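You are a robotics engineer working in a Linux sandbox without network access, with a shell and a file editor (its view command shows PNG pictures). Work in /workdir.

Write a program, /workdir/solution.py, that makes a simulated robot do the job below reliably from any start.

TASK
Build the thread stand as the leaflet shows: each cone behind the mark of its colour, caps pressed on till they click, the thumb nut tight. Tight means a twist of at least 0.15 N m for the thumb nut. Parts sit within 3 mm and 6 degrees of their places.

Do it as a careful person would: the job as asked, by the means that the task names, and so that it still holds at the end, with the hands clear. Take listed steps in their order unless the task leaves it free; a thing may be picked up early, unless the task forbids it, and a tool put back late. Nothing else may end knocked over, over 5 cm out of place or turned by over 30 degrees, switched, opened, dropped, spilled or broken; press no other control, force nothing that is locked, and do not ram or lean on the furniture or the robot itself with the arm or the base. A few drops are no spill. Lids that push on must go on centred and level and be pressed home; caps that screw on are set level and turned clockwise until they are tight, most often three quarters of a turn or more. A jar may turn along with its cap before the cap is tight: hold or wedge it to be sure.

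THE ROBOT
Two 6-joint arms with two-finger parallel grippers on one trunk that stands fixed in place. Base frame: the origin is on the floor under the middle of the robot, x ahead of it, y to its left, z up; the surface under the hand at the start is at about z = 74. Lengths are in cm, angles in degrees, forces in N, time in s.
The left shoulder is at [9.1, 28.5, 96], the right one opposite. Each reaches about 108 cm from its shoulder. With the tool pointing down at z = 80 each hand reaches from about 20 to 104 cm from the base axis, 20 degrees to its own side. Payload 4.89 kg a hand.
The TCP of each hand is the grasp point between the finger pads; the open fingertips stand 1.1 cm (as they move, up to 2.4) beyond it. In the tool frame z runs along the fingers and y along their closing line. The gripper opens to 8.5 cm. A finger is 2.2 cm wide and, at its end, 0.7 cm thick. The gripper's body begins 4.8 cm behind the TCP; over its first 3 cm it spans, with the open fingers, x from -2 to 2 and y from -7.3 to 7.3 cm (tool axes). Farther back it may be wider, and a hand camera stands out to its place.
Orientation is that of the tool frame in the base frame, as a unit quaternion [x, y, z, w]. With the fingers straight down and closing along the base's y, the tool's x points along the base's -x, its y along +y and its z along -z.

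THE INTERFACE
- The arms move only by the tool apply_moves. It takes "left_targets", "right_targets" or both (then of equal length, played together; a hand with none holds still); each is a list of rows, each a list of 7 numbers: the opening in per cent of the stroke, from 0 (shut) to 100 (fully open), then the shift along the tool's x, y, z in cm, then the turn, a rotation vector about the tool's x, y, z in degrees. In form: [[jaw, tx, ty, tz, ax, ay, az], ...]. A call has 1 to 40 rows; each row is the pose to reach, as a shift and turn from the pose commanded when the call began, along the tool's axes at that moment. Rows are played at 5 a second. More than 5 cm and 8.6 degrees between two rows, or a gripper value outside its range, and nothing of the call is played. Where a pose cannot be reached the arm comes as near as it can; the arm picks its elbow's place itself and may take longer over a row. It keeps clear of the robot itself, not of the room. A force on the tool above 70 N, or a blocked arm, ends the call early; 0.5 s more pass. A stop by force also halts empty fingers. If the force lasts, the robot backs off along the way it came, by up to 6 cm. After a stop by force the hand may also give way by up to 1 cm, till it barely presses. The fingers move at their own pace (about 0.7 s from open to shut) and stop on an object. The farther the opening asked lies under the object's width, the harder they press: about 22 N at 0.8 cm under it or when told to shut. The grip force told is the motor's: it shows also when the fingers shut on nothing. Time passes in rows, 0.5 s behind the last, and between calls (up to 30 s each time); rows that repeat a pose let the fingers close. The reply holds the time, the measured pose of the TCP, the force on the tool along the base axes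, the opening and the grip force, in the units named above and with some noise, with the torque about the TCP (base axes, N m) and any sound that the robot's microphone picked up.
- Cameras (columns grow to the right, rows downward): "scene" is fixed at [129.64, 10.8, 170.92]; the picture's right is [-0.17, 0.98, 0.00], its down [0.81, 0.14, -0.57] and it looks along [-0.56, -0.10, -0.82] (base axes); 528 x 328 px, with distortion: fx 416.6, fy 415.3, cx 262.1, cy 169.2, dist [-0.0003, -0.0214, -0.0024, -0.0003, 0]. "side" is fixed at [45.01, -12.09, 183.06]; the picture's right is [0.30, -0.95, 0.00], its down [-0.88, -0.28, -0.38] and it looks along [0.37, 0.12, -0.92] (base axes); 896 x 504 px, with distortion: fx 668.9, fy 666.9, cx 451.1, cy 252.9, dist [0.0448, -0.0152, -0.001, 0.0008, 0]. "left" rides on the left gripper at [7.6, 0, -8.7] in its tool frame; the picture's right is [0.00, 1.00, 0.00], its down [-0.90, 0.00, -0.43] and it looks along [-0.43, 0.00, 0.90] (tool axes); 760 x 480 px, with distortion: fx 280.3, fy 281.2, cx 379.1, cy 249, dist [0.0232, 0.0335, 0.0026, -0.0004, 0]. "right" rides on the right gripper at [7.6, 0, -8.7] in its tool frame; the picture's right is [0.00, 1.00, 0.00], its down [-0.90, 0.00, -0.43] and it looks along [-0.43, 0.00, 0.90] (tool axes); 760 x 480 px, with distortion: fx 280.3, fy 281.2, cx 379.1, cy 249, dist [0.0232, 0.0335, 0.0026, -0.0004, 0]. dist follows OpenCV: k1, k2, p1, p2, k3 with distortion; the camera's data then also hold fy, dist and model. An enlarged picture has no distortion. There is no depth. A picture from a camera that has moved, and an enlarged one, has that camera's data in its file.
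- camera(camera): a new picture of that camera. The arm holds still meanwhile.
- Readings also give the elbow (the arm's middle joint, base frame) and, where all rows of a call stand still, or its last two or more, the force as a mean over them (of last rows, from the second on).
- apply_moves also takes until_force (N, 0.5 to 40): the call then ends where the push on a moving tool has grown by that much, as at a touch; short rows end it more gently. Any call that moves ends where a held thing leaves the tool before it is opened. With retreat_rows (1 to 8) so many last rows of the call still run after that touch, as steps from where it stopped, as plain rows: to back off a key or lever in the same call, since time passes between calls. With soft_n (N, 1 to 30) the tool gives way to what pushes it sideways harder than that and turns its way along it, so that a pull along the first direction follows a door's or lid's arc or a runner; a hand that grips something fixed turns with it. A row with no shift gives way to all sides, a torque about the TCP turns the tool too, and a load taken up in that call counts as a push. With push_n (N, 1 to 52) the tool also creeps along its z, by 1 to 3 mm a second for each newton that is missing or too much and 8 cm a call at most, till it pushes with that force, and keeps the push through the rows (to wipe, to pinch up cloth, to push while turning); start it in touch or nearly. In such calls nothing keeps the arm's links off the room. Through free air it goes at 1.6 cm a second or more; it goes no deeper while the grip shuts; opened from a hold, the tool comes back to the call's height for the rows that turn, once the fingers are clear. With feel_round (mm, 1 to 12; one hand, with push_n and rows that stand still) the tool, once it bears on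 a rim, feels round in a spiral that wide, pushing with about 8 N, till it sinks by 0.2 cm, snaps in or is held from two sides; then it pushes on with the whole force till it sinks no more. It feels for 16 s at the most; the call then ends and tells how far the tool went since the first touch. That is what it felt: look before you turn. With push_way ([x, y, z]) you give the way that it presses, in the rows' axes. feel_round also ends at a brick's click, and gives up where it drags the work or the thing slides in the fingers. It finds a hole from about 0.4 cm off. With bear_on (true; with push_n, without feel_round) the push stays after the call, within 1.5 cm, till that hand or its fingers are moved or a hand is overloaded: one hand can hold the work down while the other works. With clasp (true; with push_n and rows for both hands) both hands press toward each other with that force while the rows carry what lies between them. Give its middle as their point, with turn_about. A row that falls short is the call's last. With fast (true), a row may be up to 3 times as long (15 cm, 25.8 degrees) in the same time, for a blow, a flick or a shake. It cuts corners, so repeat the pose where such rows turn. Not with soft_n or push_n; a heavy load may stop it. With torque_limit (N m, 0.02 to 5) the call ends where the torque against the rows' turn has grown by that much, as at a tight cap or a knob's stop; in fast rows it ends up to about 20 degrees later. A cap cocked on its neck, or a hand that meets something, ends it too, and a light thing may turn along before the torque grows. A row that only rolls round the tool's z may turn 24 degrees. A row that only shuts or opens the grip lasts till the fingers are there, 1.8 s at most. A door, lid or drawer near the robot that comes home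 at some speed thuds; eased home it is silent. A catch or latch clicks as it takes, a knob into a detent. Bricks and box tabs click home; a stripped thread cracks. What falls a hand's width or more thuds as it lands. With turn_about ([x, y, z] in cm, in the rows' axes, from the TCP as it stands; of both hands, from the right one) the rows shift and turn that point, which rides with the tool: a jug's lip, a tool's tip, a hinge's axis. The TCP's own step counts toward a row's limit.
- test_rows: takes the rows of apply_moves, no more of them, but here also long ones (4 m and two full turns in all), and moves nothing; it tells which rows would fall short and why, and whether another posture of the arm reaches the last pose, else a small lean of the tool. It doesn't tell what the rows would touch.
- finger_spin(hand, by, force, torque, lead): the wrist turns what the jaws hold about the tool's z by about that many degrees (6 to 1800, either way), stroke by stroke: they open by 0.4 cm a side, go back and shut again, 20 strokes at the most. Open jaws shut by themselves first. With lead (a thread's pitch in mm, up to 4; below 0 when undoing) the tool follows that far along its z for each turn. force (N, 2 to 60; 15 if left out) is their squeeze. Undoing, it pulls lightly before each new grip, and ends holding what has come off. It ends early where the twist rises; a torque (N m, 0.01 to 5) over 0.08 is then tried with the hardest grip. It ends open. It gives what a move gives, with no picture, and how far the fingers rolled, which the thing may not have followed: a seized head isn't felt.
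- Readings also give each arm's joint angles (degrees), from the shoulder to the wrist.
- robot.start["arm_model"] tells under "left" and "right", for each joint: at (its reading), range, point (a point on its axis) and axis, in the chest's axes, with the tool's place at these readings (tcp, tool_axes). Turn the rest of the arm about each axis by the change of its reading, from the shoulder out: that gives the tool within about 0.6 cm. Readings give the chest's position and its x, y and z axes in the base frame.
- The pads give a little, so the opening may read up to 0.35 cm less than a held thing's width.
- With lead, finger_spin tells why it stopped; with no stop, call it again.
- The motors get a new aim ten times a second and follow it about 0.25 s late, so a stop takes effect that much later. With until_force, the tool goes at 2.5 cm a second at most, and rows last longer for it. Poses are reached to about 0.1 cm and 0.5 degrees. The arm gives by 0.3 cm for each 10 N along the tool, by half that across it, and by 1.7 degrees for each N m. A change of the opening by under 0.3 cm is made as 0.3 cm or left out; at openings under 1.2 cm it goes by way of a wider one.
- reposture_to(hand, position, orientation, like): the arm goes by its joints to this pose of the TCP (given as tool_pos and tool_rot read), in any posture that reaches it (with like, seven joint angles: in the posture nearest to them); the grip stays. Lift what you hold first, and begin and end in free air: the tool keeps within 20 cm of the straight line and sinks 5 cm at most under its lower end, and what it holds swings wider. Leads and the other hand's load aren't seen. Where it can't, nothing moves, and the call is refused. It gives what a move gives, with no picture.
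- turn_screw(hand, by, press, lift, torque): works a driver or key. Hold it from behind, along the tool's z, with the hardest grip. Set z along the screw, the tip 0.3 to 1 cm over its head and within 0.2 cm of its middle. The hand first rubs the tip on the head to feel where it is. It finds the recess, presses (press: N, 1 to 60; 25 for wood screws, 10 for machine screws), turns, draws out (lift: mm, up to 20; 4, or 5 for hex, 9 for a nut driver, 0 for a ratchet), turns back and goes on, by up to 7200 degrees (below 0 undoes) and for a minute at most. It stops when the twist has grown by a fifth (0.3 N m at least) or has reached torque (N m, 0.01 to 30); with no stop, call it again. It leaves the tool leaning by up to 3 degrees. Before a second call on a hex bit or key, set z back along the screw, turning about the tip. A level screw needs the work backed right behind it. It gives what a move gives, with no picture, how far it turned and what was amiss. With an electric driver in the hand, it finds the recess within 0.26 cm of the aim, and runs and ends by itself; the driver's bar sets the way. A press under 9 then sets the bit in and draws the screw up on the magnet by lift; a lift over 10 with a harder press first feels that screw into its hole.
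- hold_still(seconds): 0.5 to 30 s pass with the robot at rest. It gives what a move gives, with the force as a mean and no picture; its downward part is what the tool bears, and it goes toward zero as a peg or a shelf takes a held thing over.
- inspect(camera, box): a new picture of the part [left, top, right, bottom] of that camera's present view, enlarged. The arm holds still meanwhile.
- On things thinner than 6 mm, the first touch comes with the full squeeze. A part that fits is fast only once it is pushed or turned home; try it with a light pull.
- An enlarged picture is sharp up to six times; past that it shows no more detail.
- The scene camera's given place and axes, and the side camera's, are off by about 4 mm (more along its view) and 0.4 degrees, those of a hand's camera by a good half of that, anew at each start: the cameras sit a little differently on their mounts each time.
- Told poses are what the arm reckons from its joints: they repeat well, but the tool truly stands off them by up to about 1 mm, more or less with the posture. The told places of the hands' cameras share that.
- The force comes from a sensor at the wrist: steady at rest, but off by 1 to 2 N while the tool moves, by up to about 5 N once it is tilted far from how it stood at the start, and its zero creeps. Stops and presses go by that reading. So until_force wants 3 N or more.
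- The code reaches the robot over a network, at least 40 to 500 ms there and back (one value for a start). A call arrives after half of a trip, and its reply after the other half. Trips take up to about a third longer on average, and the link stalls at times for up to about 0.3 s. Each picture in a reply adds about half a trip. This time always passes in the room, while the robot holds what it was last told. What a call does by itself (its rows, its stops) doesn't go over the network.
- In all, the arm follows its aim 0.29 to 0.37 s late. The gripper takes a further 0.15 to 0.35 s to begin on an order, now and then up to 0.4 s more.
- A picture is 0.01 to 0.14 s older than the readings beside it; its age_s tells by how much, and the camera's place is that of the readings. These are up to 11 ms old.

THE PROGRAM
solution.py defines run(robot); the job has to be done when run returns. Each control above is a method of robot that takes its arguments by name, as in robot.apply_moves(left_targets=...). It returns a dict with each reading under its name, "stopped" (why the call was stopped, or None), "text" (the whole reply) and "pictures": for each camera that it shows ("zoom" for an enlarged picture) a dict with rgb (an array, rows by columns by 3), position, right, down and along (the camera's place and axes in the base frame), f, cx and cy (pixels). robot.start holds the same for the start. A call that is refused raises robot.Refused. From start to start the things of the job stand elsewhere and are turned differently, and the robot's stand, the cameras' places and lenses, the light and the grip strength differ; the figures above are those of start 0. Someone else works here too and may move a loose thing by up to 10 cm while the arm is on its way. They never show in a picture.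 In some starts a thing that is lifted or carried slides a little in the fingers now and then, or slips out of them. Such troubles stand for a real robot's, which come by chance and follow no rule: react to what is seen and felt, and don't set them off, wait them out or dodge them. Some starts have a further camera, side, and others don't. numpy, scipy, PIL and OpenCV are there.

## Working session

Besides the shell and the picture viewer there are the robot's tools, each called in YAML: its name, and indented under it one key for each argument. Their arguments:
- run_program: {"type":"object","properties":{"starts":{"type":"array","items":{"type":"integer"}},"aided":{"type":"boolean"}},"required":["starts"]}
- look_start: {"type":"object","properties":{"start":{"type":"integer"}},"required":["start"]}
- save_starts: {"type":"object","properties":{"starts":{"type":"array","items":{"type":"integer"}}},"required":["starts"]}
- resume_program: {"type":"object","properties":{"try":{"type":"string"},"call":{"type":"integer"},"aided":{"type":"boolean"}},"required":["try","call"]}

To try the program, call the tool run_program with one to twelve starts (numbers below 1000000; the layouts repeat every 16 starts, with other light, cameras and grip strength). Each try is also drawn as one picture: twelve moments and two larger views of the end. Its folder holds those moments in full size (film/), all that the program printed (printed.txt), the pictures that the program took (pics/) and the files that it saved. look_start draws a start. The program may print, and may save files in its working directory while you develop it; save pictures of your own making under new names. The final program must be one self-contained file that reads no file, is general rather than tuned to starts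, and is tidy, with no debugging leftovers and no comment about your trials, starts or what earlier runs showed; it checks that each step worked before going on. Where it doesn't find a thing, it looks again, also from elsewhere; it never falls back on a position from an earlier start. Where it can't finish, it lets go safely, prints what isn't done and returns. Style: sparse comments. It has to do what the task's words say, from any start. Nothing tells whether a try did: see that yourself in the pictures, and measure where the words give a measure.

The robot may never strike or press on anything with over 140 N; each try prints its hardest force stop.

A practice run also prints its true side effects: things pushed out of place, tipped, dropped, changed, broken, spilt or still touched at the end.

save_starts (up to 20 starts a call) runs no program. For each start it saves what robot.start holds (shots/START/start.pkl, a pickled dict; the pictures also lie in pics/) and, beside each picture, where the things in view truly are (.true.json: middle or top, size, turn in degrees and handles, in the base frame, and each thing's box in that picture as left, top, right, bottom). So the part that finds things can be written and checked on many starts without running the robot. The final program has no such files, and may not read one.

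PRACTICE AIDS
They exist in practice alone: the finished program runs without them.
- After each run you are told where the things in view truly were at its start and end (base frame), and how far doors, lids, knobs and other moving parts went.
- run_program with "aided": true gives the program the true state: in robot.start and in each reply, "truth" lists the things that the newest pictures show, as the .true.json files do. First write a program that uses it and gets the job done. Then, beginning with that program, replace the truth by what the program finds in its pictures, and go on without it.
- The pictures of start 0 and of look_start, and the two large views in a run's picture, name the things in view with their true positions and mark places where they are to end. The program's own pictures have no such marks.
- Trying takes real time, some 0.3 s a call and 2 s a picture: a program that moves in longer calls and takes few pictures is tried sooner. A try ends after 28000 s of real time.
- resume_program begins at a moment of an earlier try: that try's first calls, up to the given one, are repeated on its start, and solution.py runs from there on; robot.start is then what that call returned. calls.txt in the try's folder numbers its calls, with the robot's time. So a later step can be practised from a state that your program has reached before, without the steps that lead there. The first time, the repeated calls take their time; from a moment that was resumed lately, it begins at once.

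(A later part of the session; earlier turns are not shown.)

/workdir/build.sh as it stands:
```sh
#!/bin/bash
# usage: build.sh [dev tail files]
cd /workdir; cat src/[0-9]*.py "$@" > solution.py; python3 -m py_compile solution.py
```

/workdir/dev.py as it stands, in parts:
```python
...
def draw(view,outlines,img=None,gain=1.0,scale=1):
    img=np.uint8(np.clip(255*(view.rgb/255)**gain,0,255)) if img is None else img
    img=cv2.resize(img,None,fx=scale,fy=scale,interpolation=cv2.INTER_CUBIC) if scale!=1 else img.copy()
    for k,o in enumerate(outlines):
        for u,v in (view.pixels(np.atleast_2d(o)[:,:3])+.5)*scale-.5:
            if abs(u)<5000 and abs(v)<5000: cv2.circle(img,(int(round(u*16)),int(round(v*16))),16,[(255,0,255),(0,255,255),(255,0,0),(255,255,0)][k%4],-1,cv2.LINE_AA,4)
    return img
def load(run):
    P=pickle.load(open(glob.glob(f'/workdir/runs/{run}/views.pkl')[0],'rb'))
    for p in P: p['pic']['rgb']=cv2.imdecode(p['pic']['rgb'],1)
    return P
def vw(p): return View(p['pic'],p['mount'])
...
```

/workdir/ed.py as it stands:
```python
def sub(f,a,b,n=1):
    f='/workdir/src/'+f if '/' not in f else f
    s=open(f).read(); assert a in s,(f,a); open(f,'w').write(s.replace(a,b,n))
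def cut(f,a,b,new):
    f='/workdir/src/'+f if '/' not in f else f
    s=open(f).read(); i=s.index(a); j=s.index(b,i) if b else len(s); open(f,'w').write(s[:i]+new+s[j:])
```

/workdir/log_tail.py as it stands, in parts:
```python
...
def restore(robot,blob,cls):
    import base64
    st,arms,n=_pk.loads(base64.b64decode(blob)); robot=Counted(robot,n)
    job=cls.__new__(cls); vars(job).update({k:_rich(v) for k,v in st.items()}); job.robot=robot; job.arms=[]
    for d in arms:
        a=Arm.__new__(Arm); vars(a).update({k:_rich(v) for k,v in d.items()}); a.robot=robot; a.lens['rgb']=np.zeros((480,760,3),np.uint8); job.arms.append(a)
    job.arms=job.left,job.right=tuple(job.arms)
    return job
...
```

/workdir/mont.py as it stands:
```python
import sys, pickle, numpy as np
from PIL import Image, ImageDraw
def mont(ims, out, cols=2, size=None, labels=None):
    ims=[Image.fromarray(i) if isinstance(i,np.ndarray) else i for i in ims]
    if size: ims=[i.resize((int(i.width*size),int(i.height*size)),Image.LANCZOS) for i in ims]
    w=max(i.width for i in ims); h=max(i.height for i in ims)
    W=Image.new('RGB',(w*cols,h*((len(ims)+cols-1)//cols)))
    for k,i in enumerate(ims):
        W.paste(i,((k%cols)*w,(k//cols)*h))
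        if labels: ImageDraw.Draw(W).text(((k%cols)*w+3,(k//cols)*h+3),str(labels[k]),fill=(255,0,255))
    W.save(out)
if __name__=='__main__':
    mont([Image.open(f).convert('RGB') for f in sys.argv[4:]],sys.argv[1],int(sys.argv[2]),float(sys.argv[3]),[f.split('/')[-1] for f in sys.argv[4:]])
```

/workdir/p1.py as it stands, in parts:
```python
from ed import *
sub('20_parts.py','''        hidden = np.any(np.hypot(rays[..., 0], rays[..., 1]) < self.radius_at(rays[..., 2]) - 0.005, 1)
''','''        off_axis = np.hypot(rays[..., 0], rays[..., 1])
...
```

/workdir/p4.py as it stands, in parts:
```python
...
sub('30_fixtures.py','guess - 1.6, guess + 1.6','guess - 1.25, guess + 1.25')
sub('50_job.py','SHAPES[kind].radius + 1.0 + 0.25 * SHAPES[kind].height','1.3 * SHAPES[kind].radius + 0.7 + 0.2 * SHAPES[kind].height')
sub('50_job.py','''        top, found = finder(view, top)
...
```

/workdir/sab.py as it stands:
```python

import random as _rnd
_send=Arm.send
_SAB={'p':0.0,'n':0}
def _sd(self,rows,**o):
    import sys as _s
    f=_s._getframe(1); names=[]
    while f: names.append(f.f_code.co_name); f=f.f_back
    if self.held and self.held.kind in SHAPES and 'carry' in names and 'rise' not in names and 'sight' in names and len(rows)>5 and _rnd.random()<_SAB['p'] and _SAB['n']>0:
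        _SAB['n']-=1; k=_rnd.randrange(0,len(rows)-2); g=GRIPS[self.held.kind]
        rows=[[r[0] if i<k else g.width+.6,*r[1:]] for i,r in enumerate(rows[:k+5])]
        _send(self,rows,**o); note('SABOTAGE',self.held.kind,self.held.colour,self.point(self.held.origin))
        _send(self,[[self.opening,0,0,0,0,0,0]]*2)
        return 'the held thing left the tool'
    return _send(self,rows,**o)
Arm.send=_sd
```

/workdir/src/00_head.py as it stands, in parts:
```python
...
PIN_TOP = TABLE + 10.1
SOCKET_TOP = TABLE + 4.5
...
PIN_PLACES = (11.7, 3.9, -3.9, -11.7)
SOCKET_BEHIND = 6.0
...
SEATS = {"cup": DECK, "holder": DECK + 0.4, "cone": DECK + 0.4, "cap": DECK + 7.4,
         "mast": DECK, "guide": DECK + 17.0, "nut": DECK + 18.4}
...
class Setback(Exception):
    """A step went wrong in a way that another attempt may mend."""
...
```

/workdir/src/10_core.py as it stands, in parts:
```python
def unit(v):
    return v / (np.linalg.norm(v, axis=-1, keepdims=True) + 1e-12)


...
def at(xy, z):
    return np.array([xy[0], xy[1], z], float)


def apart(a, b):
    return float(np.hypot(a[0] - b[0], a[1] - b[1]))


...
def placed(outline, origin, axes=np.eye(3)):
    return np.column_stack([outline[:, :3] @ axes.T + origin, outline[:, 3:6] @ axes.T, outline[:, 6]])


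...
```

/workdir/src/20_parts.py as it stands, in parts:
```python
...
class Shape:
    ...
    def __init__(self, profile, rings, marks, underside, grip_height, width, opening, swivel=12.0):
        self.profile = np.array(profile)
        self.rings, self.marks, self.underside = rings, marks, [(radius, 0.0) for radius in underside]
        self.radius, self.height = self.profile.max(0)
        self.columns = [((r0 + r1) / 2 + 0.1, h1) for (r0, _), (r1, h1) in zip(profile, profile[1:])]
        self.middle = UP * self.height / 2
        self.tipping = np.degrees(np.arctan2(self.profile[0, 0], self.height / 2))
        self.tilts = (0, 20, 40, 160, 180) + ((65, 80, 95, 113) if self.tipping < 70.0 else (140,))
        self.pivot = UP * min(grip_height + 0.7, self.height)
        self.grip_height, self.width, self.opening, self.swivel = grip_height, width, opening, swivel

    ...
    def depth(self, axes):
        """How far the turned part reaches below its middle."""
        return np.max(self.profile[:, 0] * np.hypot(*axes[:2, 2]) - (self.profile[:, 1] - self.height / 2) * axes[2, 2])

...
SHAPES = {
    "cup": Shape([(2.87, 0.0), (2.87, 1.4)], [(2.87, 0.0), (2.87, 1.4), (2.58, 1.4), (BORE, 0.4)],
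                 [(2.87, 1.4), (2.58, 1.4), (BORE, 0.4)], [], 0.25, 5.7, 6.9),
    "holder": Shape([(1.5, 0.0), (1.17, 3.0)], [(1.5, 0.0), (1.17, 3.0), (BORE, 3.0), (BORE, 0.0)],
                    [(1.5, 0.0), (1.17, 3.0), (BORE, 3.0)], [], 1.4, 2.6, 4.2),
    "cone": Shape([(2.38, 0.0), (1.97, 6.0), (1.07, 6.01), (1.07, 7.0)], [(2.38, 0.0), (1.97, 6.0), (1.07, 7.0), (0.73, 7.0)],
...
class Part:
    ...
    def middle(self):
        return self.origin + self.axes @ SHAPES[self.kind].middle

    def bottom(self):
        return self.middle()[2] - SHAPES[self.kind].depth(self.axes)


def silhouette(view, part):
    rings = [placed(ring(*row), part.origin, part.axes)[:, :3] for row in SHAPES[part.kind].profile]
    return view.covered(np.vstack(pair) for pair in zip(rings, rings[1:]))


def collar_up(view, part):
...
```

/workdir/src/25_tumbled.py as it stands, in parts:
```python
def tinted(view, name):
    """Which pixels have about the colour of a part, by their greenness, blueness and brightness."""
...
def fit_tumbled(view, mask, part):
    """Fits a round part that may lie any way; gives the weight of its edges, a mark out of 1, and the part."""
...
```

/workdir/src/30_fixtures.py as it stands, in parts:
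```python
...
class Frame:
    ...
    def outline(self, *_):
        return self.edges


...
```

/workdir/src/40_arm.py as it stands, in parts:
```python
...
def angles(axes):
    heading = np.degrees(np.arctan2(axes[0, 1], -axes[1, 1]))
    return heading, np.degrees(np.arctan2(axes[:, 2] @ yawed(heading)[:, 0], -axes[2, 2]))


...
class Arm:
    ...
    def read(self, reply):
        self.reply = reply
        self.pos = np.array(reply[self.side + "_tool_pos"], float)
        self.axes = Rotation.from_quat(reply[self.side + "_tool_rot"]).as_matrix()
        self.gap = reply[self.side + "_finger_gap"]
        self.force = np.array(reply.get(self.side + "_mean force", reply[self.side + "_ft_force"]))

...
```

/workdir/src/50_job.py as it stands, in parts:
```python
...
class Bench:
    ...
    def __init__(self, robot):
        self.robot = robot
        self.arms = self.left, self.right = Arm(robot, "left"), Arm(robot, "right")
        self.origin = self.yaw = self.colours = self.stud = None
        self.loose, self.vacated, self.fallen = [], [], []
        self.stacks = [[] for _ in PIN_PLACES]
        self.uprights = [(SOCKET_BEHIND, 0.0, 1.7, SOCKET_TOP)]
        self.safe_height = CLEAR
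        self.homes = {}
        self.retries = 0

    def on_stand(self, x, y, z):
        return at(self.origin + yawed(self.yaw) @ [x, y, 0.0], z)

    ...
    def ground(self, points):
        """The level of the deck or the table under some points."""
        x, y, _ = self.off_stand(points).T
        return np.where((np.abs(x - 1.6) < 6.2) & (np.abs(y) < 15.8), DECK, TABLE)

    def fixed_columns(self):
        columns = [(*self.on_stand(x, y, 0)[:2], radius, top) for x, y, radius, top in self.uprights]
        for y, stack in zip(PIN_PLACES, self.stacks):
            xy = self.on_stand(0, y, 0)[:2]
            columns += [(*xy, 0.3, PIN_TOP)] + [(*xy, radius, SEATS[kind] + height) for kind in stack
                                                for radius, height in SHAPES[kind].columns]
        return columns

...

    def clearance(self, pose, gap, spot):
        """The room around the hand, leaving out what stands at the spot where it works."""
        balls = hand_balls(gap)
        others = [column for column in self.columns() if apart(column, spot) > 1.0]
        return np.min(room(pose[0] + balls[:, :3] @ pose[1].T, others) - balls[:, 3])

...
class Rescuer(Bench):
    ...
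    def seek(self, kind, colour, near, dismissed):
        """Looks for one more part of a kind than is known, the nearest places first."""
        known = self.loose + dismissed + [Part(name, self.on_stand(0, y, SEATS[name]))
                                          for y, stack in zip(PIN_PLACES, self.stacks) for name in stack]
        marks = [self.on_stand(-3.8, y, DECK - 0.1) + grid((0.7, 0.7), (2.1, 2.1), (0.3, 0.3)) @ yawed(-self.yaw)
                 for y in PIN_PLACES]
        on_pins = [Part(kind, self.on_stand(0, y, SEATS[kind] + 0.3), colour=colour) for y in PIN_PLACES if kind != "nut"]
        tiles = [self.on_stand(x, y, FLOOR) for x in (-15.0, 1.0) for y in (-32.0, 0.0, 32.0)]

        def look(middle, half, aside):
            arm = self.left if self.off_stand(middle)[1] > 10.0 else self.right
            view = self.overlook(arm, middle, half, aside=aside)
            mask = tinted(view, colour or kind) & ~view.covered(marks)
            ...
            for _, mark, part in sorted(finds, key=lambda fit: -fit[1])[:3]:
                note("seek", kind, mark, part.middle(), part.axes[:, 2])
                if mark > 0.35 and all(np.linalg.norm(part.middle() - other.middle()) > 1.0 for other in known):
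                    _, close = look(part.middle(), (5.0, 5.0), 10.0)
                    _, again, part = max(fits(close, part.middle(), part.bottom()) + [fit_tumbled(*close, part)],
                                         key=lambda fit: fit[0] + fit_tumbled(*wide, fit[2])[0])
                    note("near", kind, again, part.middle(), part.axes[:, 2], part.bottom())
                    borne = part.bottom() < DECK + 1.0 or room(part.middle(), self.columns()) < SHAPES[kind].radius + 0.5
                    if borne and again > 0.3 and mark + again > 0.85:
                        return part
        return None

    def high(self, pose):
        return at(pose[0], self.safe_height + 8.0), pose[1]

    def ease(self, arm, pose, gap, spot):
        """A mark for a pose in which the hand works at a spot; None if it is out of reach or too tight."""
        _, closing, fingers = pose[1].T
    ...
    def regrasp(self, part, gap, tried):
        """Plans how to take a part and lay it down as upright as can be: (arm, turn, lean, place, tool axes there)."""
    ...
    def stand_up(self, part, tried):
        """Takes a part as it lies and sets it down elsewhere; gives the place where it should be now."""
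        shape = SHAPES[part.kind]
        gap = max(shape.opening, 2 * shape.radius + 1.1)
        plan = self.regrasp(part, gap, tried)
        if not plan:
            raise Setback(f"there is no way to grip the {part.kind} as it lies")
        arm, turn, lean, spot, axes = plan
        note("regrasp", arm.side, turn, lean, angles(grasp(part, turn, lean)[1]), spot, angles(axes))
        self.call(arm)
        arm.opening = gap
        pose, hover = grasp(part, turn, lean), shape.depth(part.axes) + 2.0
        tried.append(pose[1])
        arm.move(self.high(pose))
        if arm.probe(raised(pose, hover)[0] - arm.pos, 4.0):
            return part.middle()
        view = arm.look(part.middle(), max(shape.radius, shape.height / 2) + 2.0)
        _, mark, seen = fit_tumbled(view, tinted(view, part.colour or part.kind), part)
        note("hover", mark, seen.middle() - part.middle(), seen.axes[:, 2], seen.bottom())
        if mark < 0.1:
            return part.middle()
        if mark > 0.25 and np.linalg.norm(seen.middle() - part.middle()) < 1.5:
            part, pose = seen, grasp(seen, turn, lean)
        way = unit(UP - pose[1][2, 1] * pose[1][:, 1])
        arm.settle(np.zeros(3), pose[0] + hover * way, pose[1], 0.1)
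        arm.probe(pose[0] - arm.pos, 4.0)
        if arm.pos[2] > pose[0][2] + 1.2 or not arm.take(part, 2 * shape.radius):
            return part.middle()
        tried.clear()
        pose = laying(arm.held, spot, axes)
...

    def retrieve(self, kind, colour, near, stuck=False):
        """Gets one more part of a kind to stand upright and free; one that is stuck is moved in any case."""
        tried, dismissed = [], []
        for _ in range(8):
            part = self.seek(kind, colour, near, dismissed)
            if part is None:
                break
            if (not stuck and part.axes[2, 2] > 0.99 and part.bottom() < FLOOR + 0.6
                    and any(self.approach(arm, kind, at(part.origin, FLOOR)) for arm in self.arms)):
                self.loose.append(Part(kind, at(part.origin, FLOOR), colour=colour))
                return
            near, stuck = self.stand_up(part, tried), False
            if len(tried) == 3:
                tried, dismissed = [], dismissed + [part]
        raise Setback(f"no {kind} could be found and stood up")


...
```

```bash
cd /workdir; for s in 212 213 214 216; do echo == $s; grep "^SAB\|^SETB\|^seek\|^near\|^regrasp\|^hover\|hardest" runs/027_start$s/log.txt | sed 's/  */ /g' | cut -c1-110 | head -$([ $s = 214 ] && echo 60 || echo 22); done; cat rp.py | head -40
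```

```text
== 212
SABOTAGE holder None [82.43 18.93 86.49]
SETBACK the left arm was stopped: the held thing left the tool
seek holder 0.94 [75.04 27.85 75.52] [0.01 0. 1. ]
near holder 0.82 [75.15 27.72 75.83] [-0.01 0. 1. ] 74.32
SABOTAGE stand [-1.48 1.35 0. ]
SABOTAGE cone yellow [78.68 -8.72 86.59]
SETBACK the right arm was stopped: the held thing left the tool
seek cone 0.73 [ 79.94 -21.23 77.44] [-0.05 -0.96 0.29]
near cone 0.55 [ 80.04 -21.39 77.02] [-0.06 -0.96 0.27] 73.79
regrasp right 0 40 [-93. -35.] [ 69.34 -26.15 74.39] [60. 40.]
hover 0.56 [-0.07 0.12 -0.04] [-0.07 -0.96 0.28] 73.73
seek cone 0.69 [ 69.42 -26.21 78.36] [ 0. -0.01 1. ]
near cone 0.69 [ 69.45 -26.24 77.85] [ 0.01 -0.01 1. ] 74.31
== 213
SABOTAGE cone yellow [81.33 9.64 86.45]
SETBACK the right arm was stopped: the held thing left the tool
seek cone 0.62 [82.51 5.21 77.61] [0.87 0.48 0.14]
near cone 0.59 [82.49 5.24 77.53] [0.87 0.47 0.13] 74.71
regrasp left 350 80 [27. -2.] [68.74 26.34 74.36] [-75. 80.]
hover 0.67 [-0.07 -0.1 -0.02] [0.87 0.48 0.14] 74.68
seek cone 0.91 [68.62 26.56 78.4 ] [-0. -0. 1.]
near cone 0.63 [68.61 26.5 77.88] [ 0.02 -0. 1. ] 74.34
SABOTAGE stand [-2.46 3.4 0. ]
SETBACK the stand has been moved
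SABOTAGE cone blue [80.4 5.28 86.46]
SETBACK the left arm was stopped: the held thing left the tool
seek cone 0.46 [82.98 21.07 77.23] [ 0.3 0.86 -0.42]
near cone 0.63 [83.04 20.95 77.11] [ 0.29 0.89 -0.36] 74.36
SETBACK there is no way to grip the cone as it lies
seek cone 0.00 [86.82 10.53 80.21] [0.09 0.07 0.99]
seek cone 0.00 [87.48 2.43 79.77] [-0.01 0.04 1. ]
seek cone 0.00 [88.11 -5.35 80.23] [ 0.01 -0.01 1. ]
seek cone 0.00 [86.62 10.45 79.2 ] [ 0. -0.02 1. ]
seek cone 0.00 [87.37 2.25 81.37] [-0.02 0.08 1. ]
seek cone 0.00 [88.11 -5.07 81.45] [ 0.06 -0.03 1. ]
seek cone 0.00 [86.76 10.24 79.96] [ 0.06 -0.06 1. ]
== 214
SABOTAGE stand [-2.42 2.2 0. ]
SETBACK the stand has been moved
SABOTAGE cap None [ 81.24 -17.61 86.6 ]
SETBACK the right arm was stopped: the held thing left the tool
seek cap 0.94 [ 78.72 -12.46 75.03] [-0.04 0.28 -0.96]
near cap 0.71 [ 79.16 -12.42 74.51] [ 0.24 0.21 -0.95] 73.30
SETBACK there is no way to grip the cap as it lies
seek cap 0.88 [ 78.66 -12.66 74.91] [-0.07 -0.01 -1. ]
near cap 0.79 [ 78.78 -12.73 75.04] [ 0.01 -0. -1. ] 74.03
regrasp right 100 140 [170. -41.] [ 78.38 -44.91 74.4 ] [-135. 45.]
hover 0.47 [-0.21 0.01 0.02] [ 0.01 -0. -1. ] 74.06
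seek cap 0.89 [ 77.86 -44.9 74.85] [-0.65 -0.67 -0.36]
near cap 0.79 [ 78.11 -45.01 74.94] [-0.67 -0.67 -0.32] 73.66
regrasp right 350 70 [-134. -39.] [ 78.38 -44.91 74.4 ] [60. 70.]
hover 0.00 [ 1.38 1.46 -1.06] [-0.65 -0.75 -0.14] 72.40
seek cap 0.87 [ 77.87 -44.94 74.84] [-0.65 -0.67 -0.36]
near cap 0.77 [ 78.09 -45.01 75.03] [-0.67 -0.67 -0.31] 73.74
regrasp right 170 -50 [47. 58.] [ 87.99 -45.5 74.3 ] [105. -40.]
hover 0.00 [ 0.26 0.45 -1.58] [-0.65 -0.73 -0.22] 72.06
seek cap 0.87 [ 77.89 -44.93 74.89] [-0.65 -0.67 -0.36]
near cap 0.79 [ 78.13 -45.01 74.86] [-0.67 -0.67 -0.31] 73.57
regrasp right 10 100 [-137. -8.] [ 87.99 -45.5 74.3 ] [60. 70.]
hover 0.00 [ 0.36 0.23 -0.44] [-0.53 -0.66 -0.53] 73.20
seek cap 0.00 [86.23 5.29 84.2 ] [0. 0. 1.]
seek cap 0.00 [86.13 -2.51 84.2 ] [0. 0. 1.]
seek cap 0.00 [ 86.02 -10.31 84.2 ] [0. 0. 1.]
seek cap 0.38 [ 65.2 -16.56 75.99] [0.85 0.49 0.16]
near cap 0.00 [ 64.86 -16.48 75.98] [0.85 0.52 0.14] 74.25
seek cap 0.00 [86.23 5.29 84.2 ] [0. 0. 1.]
seek cap 0.00 [86.13 -2.51 84.2 ] [0. 0. 1.]
seek cap 0.00 [ 85.76 -10.16 84.3 ] [-0.07 0.04 1. ]
seek cap 0.00 [86.23 5.29 84.2 ] [0. 0. 1.]
seek cap 0.00 [86.13 -2.51 84.2 ] [0. 0. 1.]
seek cap 0.36 [ 58.13 -23.95 75.97] [-0.94 0.31 0.16]
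near cap 0.00 [ 58.21 -23.76 76. ] [-0.9 0.4 0.16] 74.26
seek cap 0.00 [86.23 5.29 84.2 ] [0. 0. 1.]
seek cap 0.00 [86.13 -2.51 84.2 ] [0. 0. 1.]
seek cap 0.40 [ 74.29 -19.29 75.48] [-0.55 0.82 -0.14]
near cap 0.00 [ 74.1 -19.34 76.04] [-0.64 0.74 -0.2 ] 74.62
seek cap 0.40 [74.03 6.72 75.6 ] [-0.55 -0.82 -0.15]
near cap 0.00 [74.8 6.11 75.77] [-0.5 -0.75 -0.44] 74.59
seek cap 0.01 [ 85.84 -17.9 84.35] [ 0. -0.02 1. ]
seek cap 0.24 [59.66 3.96 76.13] [-0.95 0.03 0.3 ]
seek cap 0.00 [86.23 5.29 84.2 ] [0. 0. 1.]
seek cap 0.00 [86.13 -2.51 84.2 ] [0. 0. 1.]
seek cap 0.26 [76.55 3.73 75.79] [-0.75 0.64 -0.15]
seek cap 0.02 [85.97 5.74 84.36] [-0.02 -0.08 1. ]
seek cap 0.00 [86.13 -2.51 84.2 ] [0. 0. 1.]
SETBACK no cap could be found and stood up
seek cap 0.01 [ 85.78 -18.05 84.26] [ 0. -0.02 1. ]
seek cap 0.00 [86.05 4.92 84.55] [0. 0.02 1. ]
seek cap 0.00 [85.97 -2.74 84.72] [0. 0.02 1. ]
seek cap 0.37 [ 74.19 -19.54 75.52] [-0.55 0.82 -0.15]
near cap 0.00 [ 74.55 -18.81 75.9 ] [ 0.8 -0.54 0.27] 74.09
seek cap 0.26 [75.46 5.57 76.19] [-0.94 0.03 0.33]
seek cap 0.03 [ 85.83 -17.85 84.49] [-0. -0.03 1. ]
seek cap 0.33 [ 58.26 -24.05 75.93] [-0.94 0.3 0.16]
seek cap 0.00 [86.23 5.32 84.2 ] [0. 0. 1.]
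seek cap 0.00 [86.13 -2.48 84.2 ] [0. 0. 1.]
seek cap 0.81 [ 77.71 -45.04 75.11] [-0.65 -0.66 -0.37]
== 216
SABOTAGE stand [-0.15 2.27 0. ]
SETBACK the stand has been moved
SABOTAGE cap None [ 84.21 -17.39 86.56]
SETBACK the right arm was stopped: the held thing left the tool
seek cap 0.72 [ 81.2 -22.33 75.07] [ 0.5 0.79 -0.37]
near cap 0.62 [ 81.28 -22.29 74.95] [ 0.5 0.78 -0.37] 73.75
regrasp right 0 150 [56. 38.] [ 71.32 -36.5 74.37] [-150. 55.]
hover 0.33 [-0.04 -0.02 0.25] [ 0.51 0.79 -0.35] 73.96
seek cap 0.87 [ 70.77 -36.45 74.84] [-0.86 -0.36 -0.37]
near cap 0.65 [ 70.69 -36.54 76.12] [-0.84 -0.37 -0.4 ] 74.95
regrasp right 0 70 [-155. -44.] [ 80.95 -44.42 74.4 ] [60. 70.]
hover 0.40 [ 0.21 0.11 -0.48] [-0.89 -0.38 -0.25] 74.27
seek cap 0.99 [ 80.95 -44.38 75.06] [ 0.03 -0.03 1. ]
near cap 0.81 [ 80.73 -44.37 75.87] [ 0.02 -0.02 1. ] 74.84
SABOTAGE cap None [ 80.79 -19.47 86.66]
SETBACK the right arm was stopped: the held thing left the tool
seek cap 0.87 [ 80.2 -31.4 75.54] [0.02 0.05 1. ]
near cap 0.78 [ 80.09 -31.52 75.63] [-0.04 -0.01 1. ] 74.56
from dev import *
import base64, types
src=open('log_tail.py').read()
exec(src[src.index('class Counted'):src.index('def guarded')].replace('_pk.','pickle.'))
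f=sorted(glob.glob('runs/018_start180/ck_17.pkl'))[0]
job=restore(types.SimpleNamespace(start={},Refused=Exception),base64.b64encode(open(f,'rb').read()),Job); job.fallen=[]
print(job.origin,len(job.loose),job.vacated)
rng=np.random.default_rng(int(sys.argv[1]))
for k in range(24):
    kind=['cone','holder','cap','cup','nut','cone'][k%6]; sh=SHAPES[kind]
    tilt={'cone':95,'holder':96,'cap':rng.choice([112,180]),'cup':rng.choice([18,180]),'nut':rng.choice([90,180])}[kind]
    while True:
        spot=job.on_stand(rng.uniform(-22,5),rng.uniform(-35,35),FLOOR)
        if room(spot,job.columns())>sh.height/2+1.5 and job.ground(spot+[sh.radius,0,0])==TABLE: break
    az=rng.uniform(0,360); axes=yawed(az)@rotation([0,tilt,0])
    part=Part(kind,spot+sh.depth(axes)*UP-axes@sh.middle,axes)
    t0=time.time(); plan=job.regrasp(part,max(sh.opening,2*sh.radius+1.1),[])
    s=f'{kind} tilt {tilt} az {az:.0f} at {spot[:2].round()} t={time.time()-t0:.1f} '
    if plan:
        arm,turn,lean,place,ax=plan
        s+=f'{arm.side} lean {lean} pick {np.round(angles(grasp(part,turn,lean)[1]))} place {place[:2].round()} {np.round(angles(ax))} tilt {abs(lean-angles(ax)[1]):.0f}'
    print(s)
```

```bash
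cd /workdir; ls runs/027_start213/ck_* | head -3; cat > t1.py <<'E'
from dev import *
P=load('027_start214'); idx=[i for i,p in enumerate(P) if p['who']=='stand_up']
Q=load('027_start213'); j=[i for i,p in enumerate(Q) if p['who']=='overlook']
print(idx,len(Q))
ims=[P[i]['pic']['rgb'] for i in idx[1:4]]+[P[idx[1]-1]['pic']['rgb']]+[Q[-1]['pic']['rgb'],Q[-2]['pic']['rgb']]
mont(ims,'o.png',3,0.5)
E
python3 t1.py
```

```text
runs/027_start213/ck_11.pkl
runs/027_start213/ck_12.pkl
runs/027_start213/ck_13.pkl
[88, 91, 94, 97, 120, 123, 126, 148] 111
```

View /workdir/o.png

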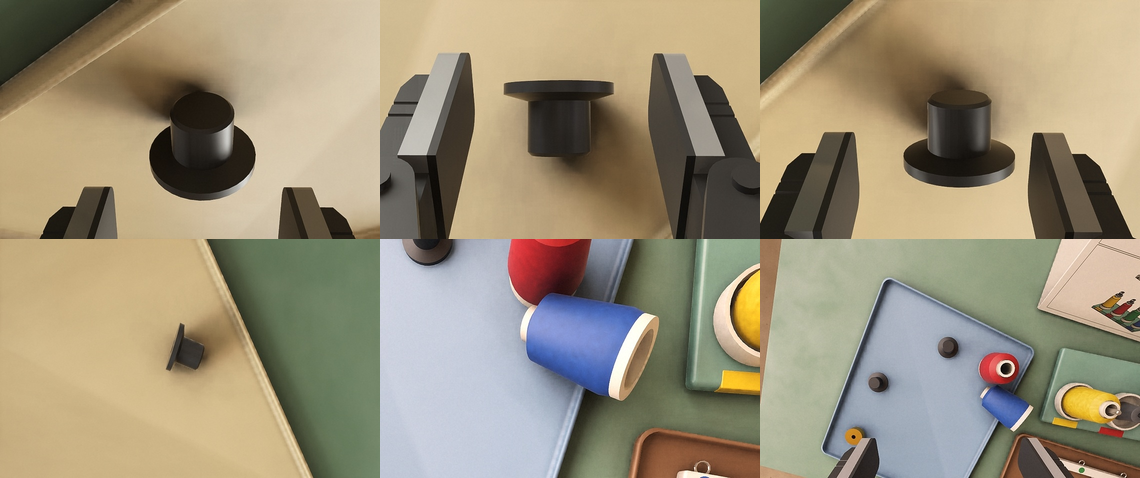

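```bash
cd /workdir; cat > t2.py <<'E'
from dev import *
import re
def grounded(view,part,level):
    ray=part.middle()-view.eye; drop=level-part.bottom()
    return Part(part.kind,part.origin+ray*drop/ray[2]*(abs(drop)<2.0),part.axes,part.colour)
ims=[]
for run in ('027_start214','027_start216','021_start208','021_start209','021_start210'):
    P=load(run); L=[l for l in open(f'runs/{run}/log.txt')]
    last=None
    for n,l in enumerate(L):
        if l.startswith('  PIC'): pic=int(l.split()[1])
        if l.startswith('near'): last=(l,pic)
        if l.startswith('hover'):
            kind=last[0].split()[1]
            if kind not in('cap','nut','holder'): continue
            m=[np.array(x.split(),float) for x in re.findall(r'\[([^\]]*)\]',last[0])]
            z=unit(m[1]); x=unit(np.cross(z,[.3,.5,.1])); ax=np.column_stack([x,np.cross(z,x),z])
            part=Part(kind,m[0]-ax@SHAPES[kind].middle,ax)
            g=grounded(vw(P[last[1]]),part,74.3); v=vw(P[pic]); mask=tinted(v,kind)
            _,a,s=fit_tumbled(v,mask,part); _,b,t=fit_tumbled(v,mask,g)
            print(run[-3:],pic,kind,'near bottom %.2f'%part.bottom(),'| raw %.2f'%a,(s.middle()-part.middle()).round(1),'%.1f'%s.bottom(),'| grounded %.2f'%b,(t.middle()-g.middle()).round(1),'%.1f'%t.bottom())
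            if run=='027_start214' and len(ims)<4: ims.append(draw(v,[placed(SHAPES[kind].outline(q.origin,q.axes,v.eye),q.origin,q.axes) for q in (g,t)],gain=.6))
mont(ims,'o.png',2,.7)
E
python3 t2.py
```

```text
214 88 cap near bottom 74.03 | raw 0.46 [-0.2  0.   0. ] 74.1 | grounded 0.46 [ 0.6 -0.1 -0.4] 73.8
214 91 cap near bottom 73.66 | raw 0.00 [ 1.   1.  -0.7] 72.8 | grounded 0.35 [-0.4 -0.3  0.4] 74.6
214 94 cap near bottom 73.74 | raw 0.42 [ 0.   0.1 -0.3] 73.4 | grounded 0.81 [-0.1  0.2 -0.4] 74.0
214 97 cap near bottom 73.57 | raw 0.33 [ 0.2  0.4 -0.2] 73.3 | grounded 0.76 [ 0.   0.1 -0.2] 74.1
214 120 cap near bottom 73.75 | raw 0.00 [ 0.9  1.  -0.8] 72.9 | grounded 0.30 [-0.5 -0.3  0.3] 74.6
214 123 cap near bottom 73.63 | raw 0.00 [ 0.2  0.4 -1.2] 72.4 | grounded 0.82 [ 0.   0.2 -0.4] 74.0
214 126 cap near bottom 73.63 | raw 0.78 [-0.2  0.1  0.5] 74.1 | grounded 0.75 [ 0.   0.1 -0.2] 74.1
214 148 cap near bottom 73.81 | raw 0.10 [0.1 0.1 0.1] 73.8 | grounded 0.37 [-0.4 -0.3  0.3] 74.6
216 72 cap near bottom 73.74 | raw 0.29 [-0.  -0.   0.1] 73.9 | grounded 0.29 [ 0.2  0.  -0.5] 73.9
216 75 cap near bottom 74.95 | raw 0.37 [ 0.2  0.1 -0.5] 74.3 | grounded 0.36 [-0.1  0.1  0.2] 74.3
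208 50 cap near bottom 74.53 | raw 0.71 [-0.   0.  -0.1] 74.5 | grounded 0.66 [-0.1 -0.   0.2] 74.4
209 31 cap near bottom 74.40 | raw 0.54 [-0.1  0.   0. ] 74.4 | grounded 0.55 [-0.2  0.   0.1] 74.4
209 72 nut near bottom 74.17 | raw 0.43 [-0.1 -0.1  0.2] 74.4 | grounded 0.42 [-0.1 -0.1  0. ] 74.4
209 75 nut near bottom 74.03 | raw 0.84 [-0.2 -0.1  0.3] 74.3 | grounded 0.85 [-0.  -0.1 -0. ] 74.3
210 54 nut near bottom 74.66 | raw 0.22 [-0.6  1.   0.6] 75.2 | grounded 0.09 [ 0.1  0.1 -0.1] 74.2
210 57 nut near bottom 73.94 | raw 0.29 [-0.5  0.1  0.2] 74.1 | grounded 0.68 [ 0.1 -0.1  0.1] 74.4
```

View /workdir/o.png

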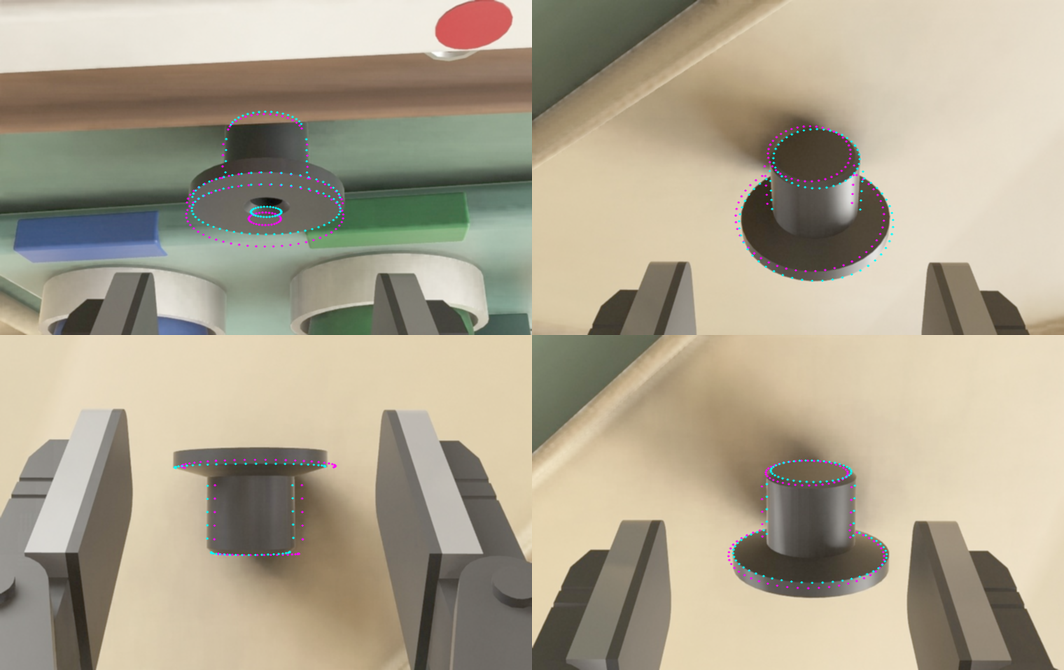

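```bash
cd /workdir; python3 - <<'E'
from ed import *
sub('50_job.py','''        if mark < 0.1:
            return part.middle()
''','')
sub('50_job.py','''                    if borne and again > 0.3 and mark + again > 0.85:
                        return part
        return None
''','''                    if borne and again > 0.3 and mark + again > 0.85:
                        return self.grounded(part, close[0].eye)
        return None

    def grounded(self, part, eye):
        """Shifts a part along the line of sight till it rests on the ground, if it nearly does."""
        ray, gap = part.middle() - eye, self.ground(part.middle()) + 0.3 - part.bottom()
        return Part(part.kind, part.origin + ray * gap / ray[2], part.axes, part.colour) if abs(gap) < 1.2 else part
''')
sub('20_parts.py','''        return self.middle()[2] - SHAPES[self.kind].depth(self.axes)
''','''        return self.middle()[2] - SHAPES[self.kind].depth(self.axes)

    def columns(self):
        """Upright columns (x, y, radius, top) that cover the part."""
        shape, axis = SHAPES[self.kind], self.axes[:, 2]
        return [(*(self.origin + height * axis)[:2], radius, self.origin[2] + height * axis[2] + radius * np.hypot(*axis[:2]))
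                for radius, height in shape.columns]
''')
sub('20_parts.py','''self.columns = [((r0 + r1) / 2 + 0.1, h1) for (r0, _), (r1, h1) in zip(profile, profile[1:])]''',
'''self.columns = profile[:1] + [((r0 + r1) / 2 + 0.1, h1) for (r0, _), (r1, h1) in zip(profile, profile[1:])]''')
cut('50_job.py','    def fixed_columns(self):','    def clearance(','''    def stacked(self):
        return [Part(kind, self.on_stand(0, y, SEATS[kind])) for y, stack in zip(PIN_PLACES, self.stacks) for kind in stack]

    def fixed_columns(self):
        return ([(*self.on_stand(x, y, 0)[:2], radius, top) for x, y, radius, top in self.uprights]
                + [column for part in self.stacked() for column in part.columns()])

    def columns(self):
        return self.fixed_columns() + [column for part in self.loose for column in part.columns()]

''')
sub('50_job.py','''self.uprights = [(SOCKET_BEHIND, 0.0, 1.7, SOCKET_TOP)]''','''self.uprights = [(SOCKET_BEHIND, 0.0, 1.7, SOCKET_TOP)] + [(0.0, y, 0.3, PIN_TOP) for y in PIN_PLACES]''')
sub('50_job.py','''        known = self.loose + dismissed + [Part(name, self.on_stand(0, y, SEATS[name]))
                                          for y, stack in zip(PIN_PLACES, self.stacks) for name in stack]
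''','''        known = self.loose + self.stacked() + dismissed
''')
sub('50_job.py','''sets it down elsewhere; gives the place where it should be now."""''','''sets it down elsewhere; gives its likely place then, or None if no grip suits."""''')
sub('50_job.py','''            raise Setback(f"there is no way to grip the {part.kind} as it lies")
        arm, turn''','''            return None
        arm, turn''')
sub('50_job.py','''    def retrieve(self, kind''','''    def make_room(self, part):
        """Moves a standing part away from the side of a fallen one."""
        others = sorted(self.loose, key=lambda other: apart(other.origin, part.middle()))
        for other in [other for other in others if apart(other.origin, part.middle()) < 11.0]:
            self.loose = [item for item in others if item is not other] + [part]
            spot = self.stand_up(other, [])
            self.loose[-1] = other
            if spot is not None:
                other.origin = at(spot, other.origin[2])
                return
        raise Setback(f"there is no way to grip the {part.kind} as it lies")

    def retrieve(self, kind''')
sub('50_job.py','''            near, stuck = self.stand_up(part, tried), False
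''','''            near, stuck = self.stand_up(part, tried), False
            if near is None:
                self.make_room(part)
                near = part.middle()
''')
E
cat > rp2.py <<'E'
from dev import *
import base64, types
src=open('log_tail.py').read()
exec(src[src.index('class Counted'):src.index('def guarded')].replace('_pk.','pickle.'))
job=restore(types.SimpleNamespace(start={},Refused=Exception),base64.b64encode(open('runs/027_start213/ck_11.pkl','rb').read()),Job)
job.uprights+=[(0.0, y, 0.3, PIN_TOP) for y in PIN_PLACES]
job.loose=[p for p in job.loose if p.colour!='blue']
z=unit(np.array([.29,.89,-.36])); x=unit(np.cross(z,[.3,.5,.1])); ax=np.column_stack([x,np.cross(z,x),z])
part=Part('cone',np.array([83.04,20.95,77.11])-ax@SHAPES['cone'].middle,ax,'blue')
print(job.regrasp(part,5.9,[]))
red=[p for p in job.loose if p.colour=='red'][0]
job.loose=[p for p in job.loose if p is not red]+[part]
t=time.time(); pl=job.regrasp(red,5.9,[]); print(pl and (pl[0].side,*pl[1:4],angles(pl[4])),time.time()-t)
job.loose=job.loose[:-1]
pl=job.regrasp(part,5.9,[]); print(pl and (pl[0].side,*pl[1:4],angles(pl[4])))
E
python3 rp2.py; grep "CHECKPOINT 11 " runs/027_start213/log.txt; grep -n "SETBACK" runs/027_start213/log.txt | head -4; grep -c . runs/027_start213/calls.txt
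```

```text
None
('left', 20, 40, array([ 69.927, -24.765,  74.352]), (np.float64(-90.00000000000001), np.float64(40.0))) 2.5200726985931396
('left', 70, 80, array([68.564, 26.507, 74.292]), (np.float64(-75.00000000000003), np.float64(80.0)))
CHECKPOINT 11 248
242:SETBACK the right arm was stopped: the held thing left the tool
301:SETBACK the stand has been moved
353:SETBACK the left arm was stopped: the held thing left the tool
364:SETBACK there is no way to grip the cone as it lies
388
```

```bash
cd /workdir; cat drops2.py; ./build.sh log_tail.py drops2.py
```

```text
def _tr(job):
    T=_PICS[-1]['truth']; return T['things'] if isinstance(T,dict) else T
@guarded
def run(robot):
    job=Job(Counted(robot)); job.prepare(); _rnd.seed(int(job.origin[1]*1000)+1); _SAB.update(p=1,n=99)
    cols=list(range(4)); _rnd.shuffle(cols); res=[]
    for kind in ('cup','holder','cone','cap','holder','cone','cap','cup','nut','cone'):
        index=cols.pop() if kind=='cone' else _rnd.randrange(4)
        seat=job.on_stand(0,PIN_PLACES[index],SEATS[kind] if kind!='nut' else SEATS['cap'])
        note('=====',kind)
        try:
            arm=job.fetch(kind,job.colours[index] if kind=='cone' else None,seat)
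            job.sight(arm,at(seat,PIN_TOP),job.approach(arm,kind,seat)[1],4.,find_pin,0)
        except Setback as e: note('SETBACK',e)
        for k in range(2):
            try:
                job.let_go(); job.locate_stand()
                while job.fallen:
                    f=job.fallen.pop(); job.retrieve(*f); p=job.loose[-1]
                    T=[t for t in _tr(job) if apart(t['centre'],p.origin)<1.5]
                    note('RETRIEVED',kind,p.origin,[(t['name'],t['tilt']) for t in T]); res.append(kind+'+')
                break
            except Setback as e: note('FAILED',e); res.append(kind+'-')
    job.let_go(); print(*res)
```

run_program:
  starts: [217,218,219]
  aided: true

```text
start 217: the program ran to its end; ended at 26 s after 11 calls; force stops 0; side effects: none; picture: runs/028_start217/film.png
truly, at the start (base frame, cm): thread stand base middle [89.0, -6.0, 79.1], turned -90.0 degrees; cone cup middle [68.8, 16.2, 75.1], turned -89.0 degrees; cone holder middle [68.7, 24.1, 75.9], turned -89.0 degrees; yellow overlocker cone middle [88.7, -30.5, 77.9], turned -89.0 degrees; cone cup middle [78.3, 24.3, 75.1], turned -89.0 degrees; cone holder middle [78.4, 16.4, 75.9], turned -89.0 degrees; red overlocker cone middle [88.0, 16.5, 77.9], turned -89.0 degrees; cone cup middle [69.5, -30.9, 75.1], turned -89.0 degrees; cone holder middle [79.1, -30.7, 75.9], turned -89.0 degrees; green overlocker cone middle [89.0, -46.3, 77.9], turned -89.0 degrees; cone cup middle [79.2, -38.6, 75.1], turned -89.0 degrees; cone holder middle [69.6, -38.8, 75.9], turned -89.0 degrees; blue overlocker cone middle [87.8, 32.3, 77.9], turned -89.0 degrees; square mast middle [66.0, -7.9, 75.0], turned 43.0 degrees; thread guide middle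 [71.7, -7.5, 75.1], turned 95.0 degrees; cone cap middle [78.2, 32.2, 75.4], turned -89.0 degrees
truly, at the end (base frame, cm): thread stand base middle [89.0, -6.0, 79.1], turned -90.0 degrees; cone cup middle [68.8, 16.2, 75.1], turned -89.0 degrees; cone holder middle [68.7, 24.1, 75.9], turned -89.0 degrees; yellow overlocker cone middle [88.7, -30.5, 77.9], turned -89.0 degrees; cone cup middle [78.3, 24.3, 75.1], turned -89.0 degrees; cone holder middle [78.4, 16.4, 75.9], turned -89.0 degrees; red overlocker cone middle [88.0, 16.5, 77.9], turned -89.0 degrees; cone cup middle [69.5, -30.9, 75.1], turned -89.0 degrees; cone holder middle [79.1, -30.7, 75.9], turned -89.0 degrees; green overlocker cone middle [89.0, -46.3, 77.9], turned -89.0 degrees; cone cup middle [79.2, -38.6, 75.1], turned -89.0 degrees; cone holder middle [69.6, -38.8, 75.9], turned -89.0 degrees; blue overlocker cone middle [87.8, 32.3, 77.9], turned -89.0 degrees; square mast middle [66.0, -7.9, 75.0], turned 43.0 degrees; thread guide middle [71.7, -7.5, 75.1], turned 95.0 degrees; cone cap middle [78.2, 32.2, 75.4], turned -89.0 degrees
Traceback (most recent call last):
  File "solution.py", line 1706, in run
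    try: f(robot)
         ~^^^^^^^
  File "solution.py", line 1714, in run
    job=Job(Counted(robot)); job.prepare(); _rnd.seed(int(job.origin[1]*1000)+1); _SAB.update(p=1,n=99)
                                            ^^^^
NameError: name '_rnd' is not defined. Did you mean: '_rd'?

start 218: the program ran to its end; ended at 24 s after 11 calls; force stops 0; side effects: none; picture: runs/028_start218/film.png
truly, at the start (base frame, cm): thread stand base middle [88.5, -1.4, 79.1], turned -87.0 degrees; cone cup middle [71.6, 22.3, 75.1], turned -84.0 degrees; cone holder middle [70.8, 30.2, 75.9], turned -84.0 degrees; yellow overlocker cone middle [89.2, -28.2, 77.9], turned -90.0 degrees; cone cup middle [80.3, 31.1, 75.1], turned -84.0 degrees; cone holder middle [81.1, 23.3, 75.9], turned -84.0 degrees; red overlocker cone middle [90.7, 24.2, 77.9], turned -84.0 degrees; cone cup middle [70.0, -28.1, 75.1], turned -90.0 degrees; cone holder middle [79.6, -28.1, 75.9], turned -90.0 degrees; green overlocker cone middle [89.1, -44.0, 77.9], turned -90.0 degrees; cone cup middle [79.6, -36.0, 75.1], turned -90.0 degrees; cone holder middle [70.0, -36.0, 75.9], turned -90.0 degrees; blue overlocker cone middle [89.1, 40.0, 77.9], turned -84.0 degrees; square mast middle [66.6, -3.8, 75.0], turned 37.0 degrees; thread guide middle [72.2, -4.1, 75.1], turned 88.0 degrees; cone cap middle [79.5, 39.0, 75.4], turned -84.0 degrees
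truly, at the end (base frame, cm): thread stand base middle [88.5, -1.4, 79.1], turned -87.0 degrees; cone cup middle [71.6, 22.3, 75.1], turned -84.0 degrees; cone holder middle [70.8, 30.2, 75.9], turned -84.0 degrees; yellow overlocker cone middle [89.2, -28.2, 77.9], turned -90.0 degrees; cone cup middle [80.3, 31.1, 75.1], turned -84.0 degrees; cone holder middle [81.1, 23.3, 75.9], turned -84.0 degrees; red overlocker cone middle [90.7, 24.2, 77.9], turned -84.0 degrees; cone cup middle [70.0, -28.1, 75.1], turned -90.0 degrees; cone holder middle [79.6, -28.1, 75.9], turned -90.0 degrees; green overlocker cone middle [89.1, -44.0, 77.9], turned -90.0 degrees; cone cup middle [79.6, -36.0, 75.1], turned -90.0 degrees; cone holder middle [70.0, -36.0, 75.9], turned -90.0 degrees; blue overlocker cone middle [89.1, 40.0, 77.9], turned -84.0 degrees; square mast middle [66.6, -3.8, 75.0], turned 37.0 degrees; thread guide middle [72.2, -4.1, 75.1], turned 88.0 degrees; cone cap middle [79.5, 39.0, 75.4], turned -84.0 degrees
Traceback (most recent call last):
  File "solution.py", line 1706, in run
    try: f(robot)
         ~^^^^^^^
  File "solution.py", line 1714, in run
    job=Job(Counted(robot)); job.prepare(); _rnd.seed(int(job.origin[1]*1000)+1); _SAB.update(p=1,n=99)
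                                            ^^^^
NameError: name '_rnd' is not defined. Did you mean: '_rd'?

start 219: the program ran to its end; ended at 23 s after 11 calls; force stops 0; side effects: none; picture: runs/028_start219/film.png
truly, at the start (base frame, cm): thread stand base middle [88.8, -6.6, 79.1], turned -90.0 degrees; cone cup middle [69.2, 19.3, 75.1], turned -89.0 degrees; cone holder middle [69.1, 27.2, 75.9], turned -89.0 degrees; yellow overlocker cone middle [87.4, -31.2, 77.9], turned -83.0 degrees; cone cup middle [78.7, 27.3, 75.1], turned -89.0 degrees; cone holder middle [78.8, 19.4, 75.9], turned -89.0 degrees; red overlocker cone middle [88.4, 19.6, 77.9], turned -89.0 degrees; cone cup middle [68.3, -33.5, 75.1], turned -83.0 degrees; cone holder middle [77.8, -32.3, 75.9], turned -83.0 degrees; green overlocker cone middle [89.2, -46.9, 77.9], turned -83.0 degrees; cone cup middle [78.8, -40.2, 75.1], turned -83.0 degrees; cone holder middle [69.2, -41.3, 75.9], turned -83.0 degrees; blue overlocker cone middle [88.2, 35.4, 77.9], turned -89.0 degrees; square mast middle [66.6, -3.6, 75.0], turned 40.0 degrees; thread guide middle [72.3, -3.6, 75.1], turned 92.0 degrees; cone cap middle [78.6, 35.2, 75.4], turned -89.0 degrees
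truly, at the end (base frame, cm): thread stand base middle [88.8, -6.6, 79.1], turned -90.0 degrees; cone cup middle [69.2, 19.3, 75.1], turned -89.0 degrees; cone holder middle [69.1, 27.2, 75.9], turned -89.0 degrees; yellow overlocker cone middle [87.4, -31.2, 77.9], turned -83.0 degrees; cone cup middle [78.7, 27.3, 75.1], turned -89.0 degrees; cone holder middle [78.8, 19.4, 75.9], turned -89.0 degrees; red overlocker cone middle [88.4, 19.6, 77.9], turned -89.0 degrees; cone cup middle [68.3, -33.5, 75.1], turned -83.0 degrees; cone holder middle [77.8, -32.3, 75.9], turned -83.0 degrees; green overlocker cone middle [89.2, -46.9, 77.9], turned -83.0 degrees; cone cup middle [78.8, -40.2, 75.1], turned -83.0 degrees; cone holder middle [69.2, -41.3, 75.9], turned -83.0 degrees; blue overlocker cone middle [88.2, 35.4, 77.9], turned -89.0 degrees; square mast middle [66.6, -3.6, 75.0], turned 40.0 degrees; thread guide middle [72.3, -3.6, 75.1], turned 92.0 degrees; cone cap middle [78.6, 35.2, 75.4], turned -89.0 degrees
Traceback (most recent call last):
  File "solution.py", line 1706, in run
    try: f(robot)
         ~^^^^^^^
  File "solution.py", line 1714, in run
    job=Job(Counted(robot)); job.prepare(); _rnd.seed(int(job.origin[1]*1000)+1); _SAB.update(p=1,n=99)
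                                            ^^^^
NameError: name '_rnd' is not defined. Did you mean: '_rd'?
```

```bash
cd /workdir; ./build.sh log_tail.py sab.py drops2.py
```

```text
(no output)
```

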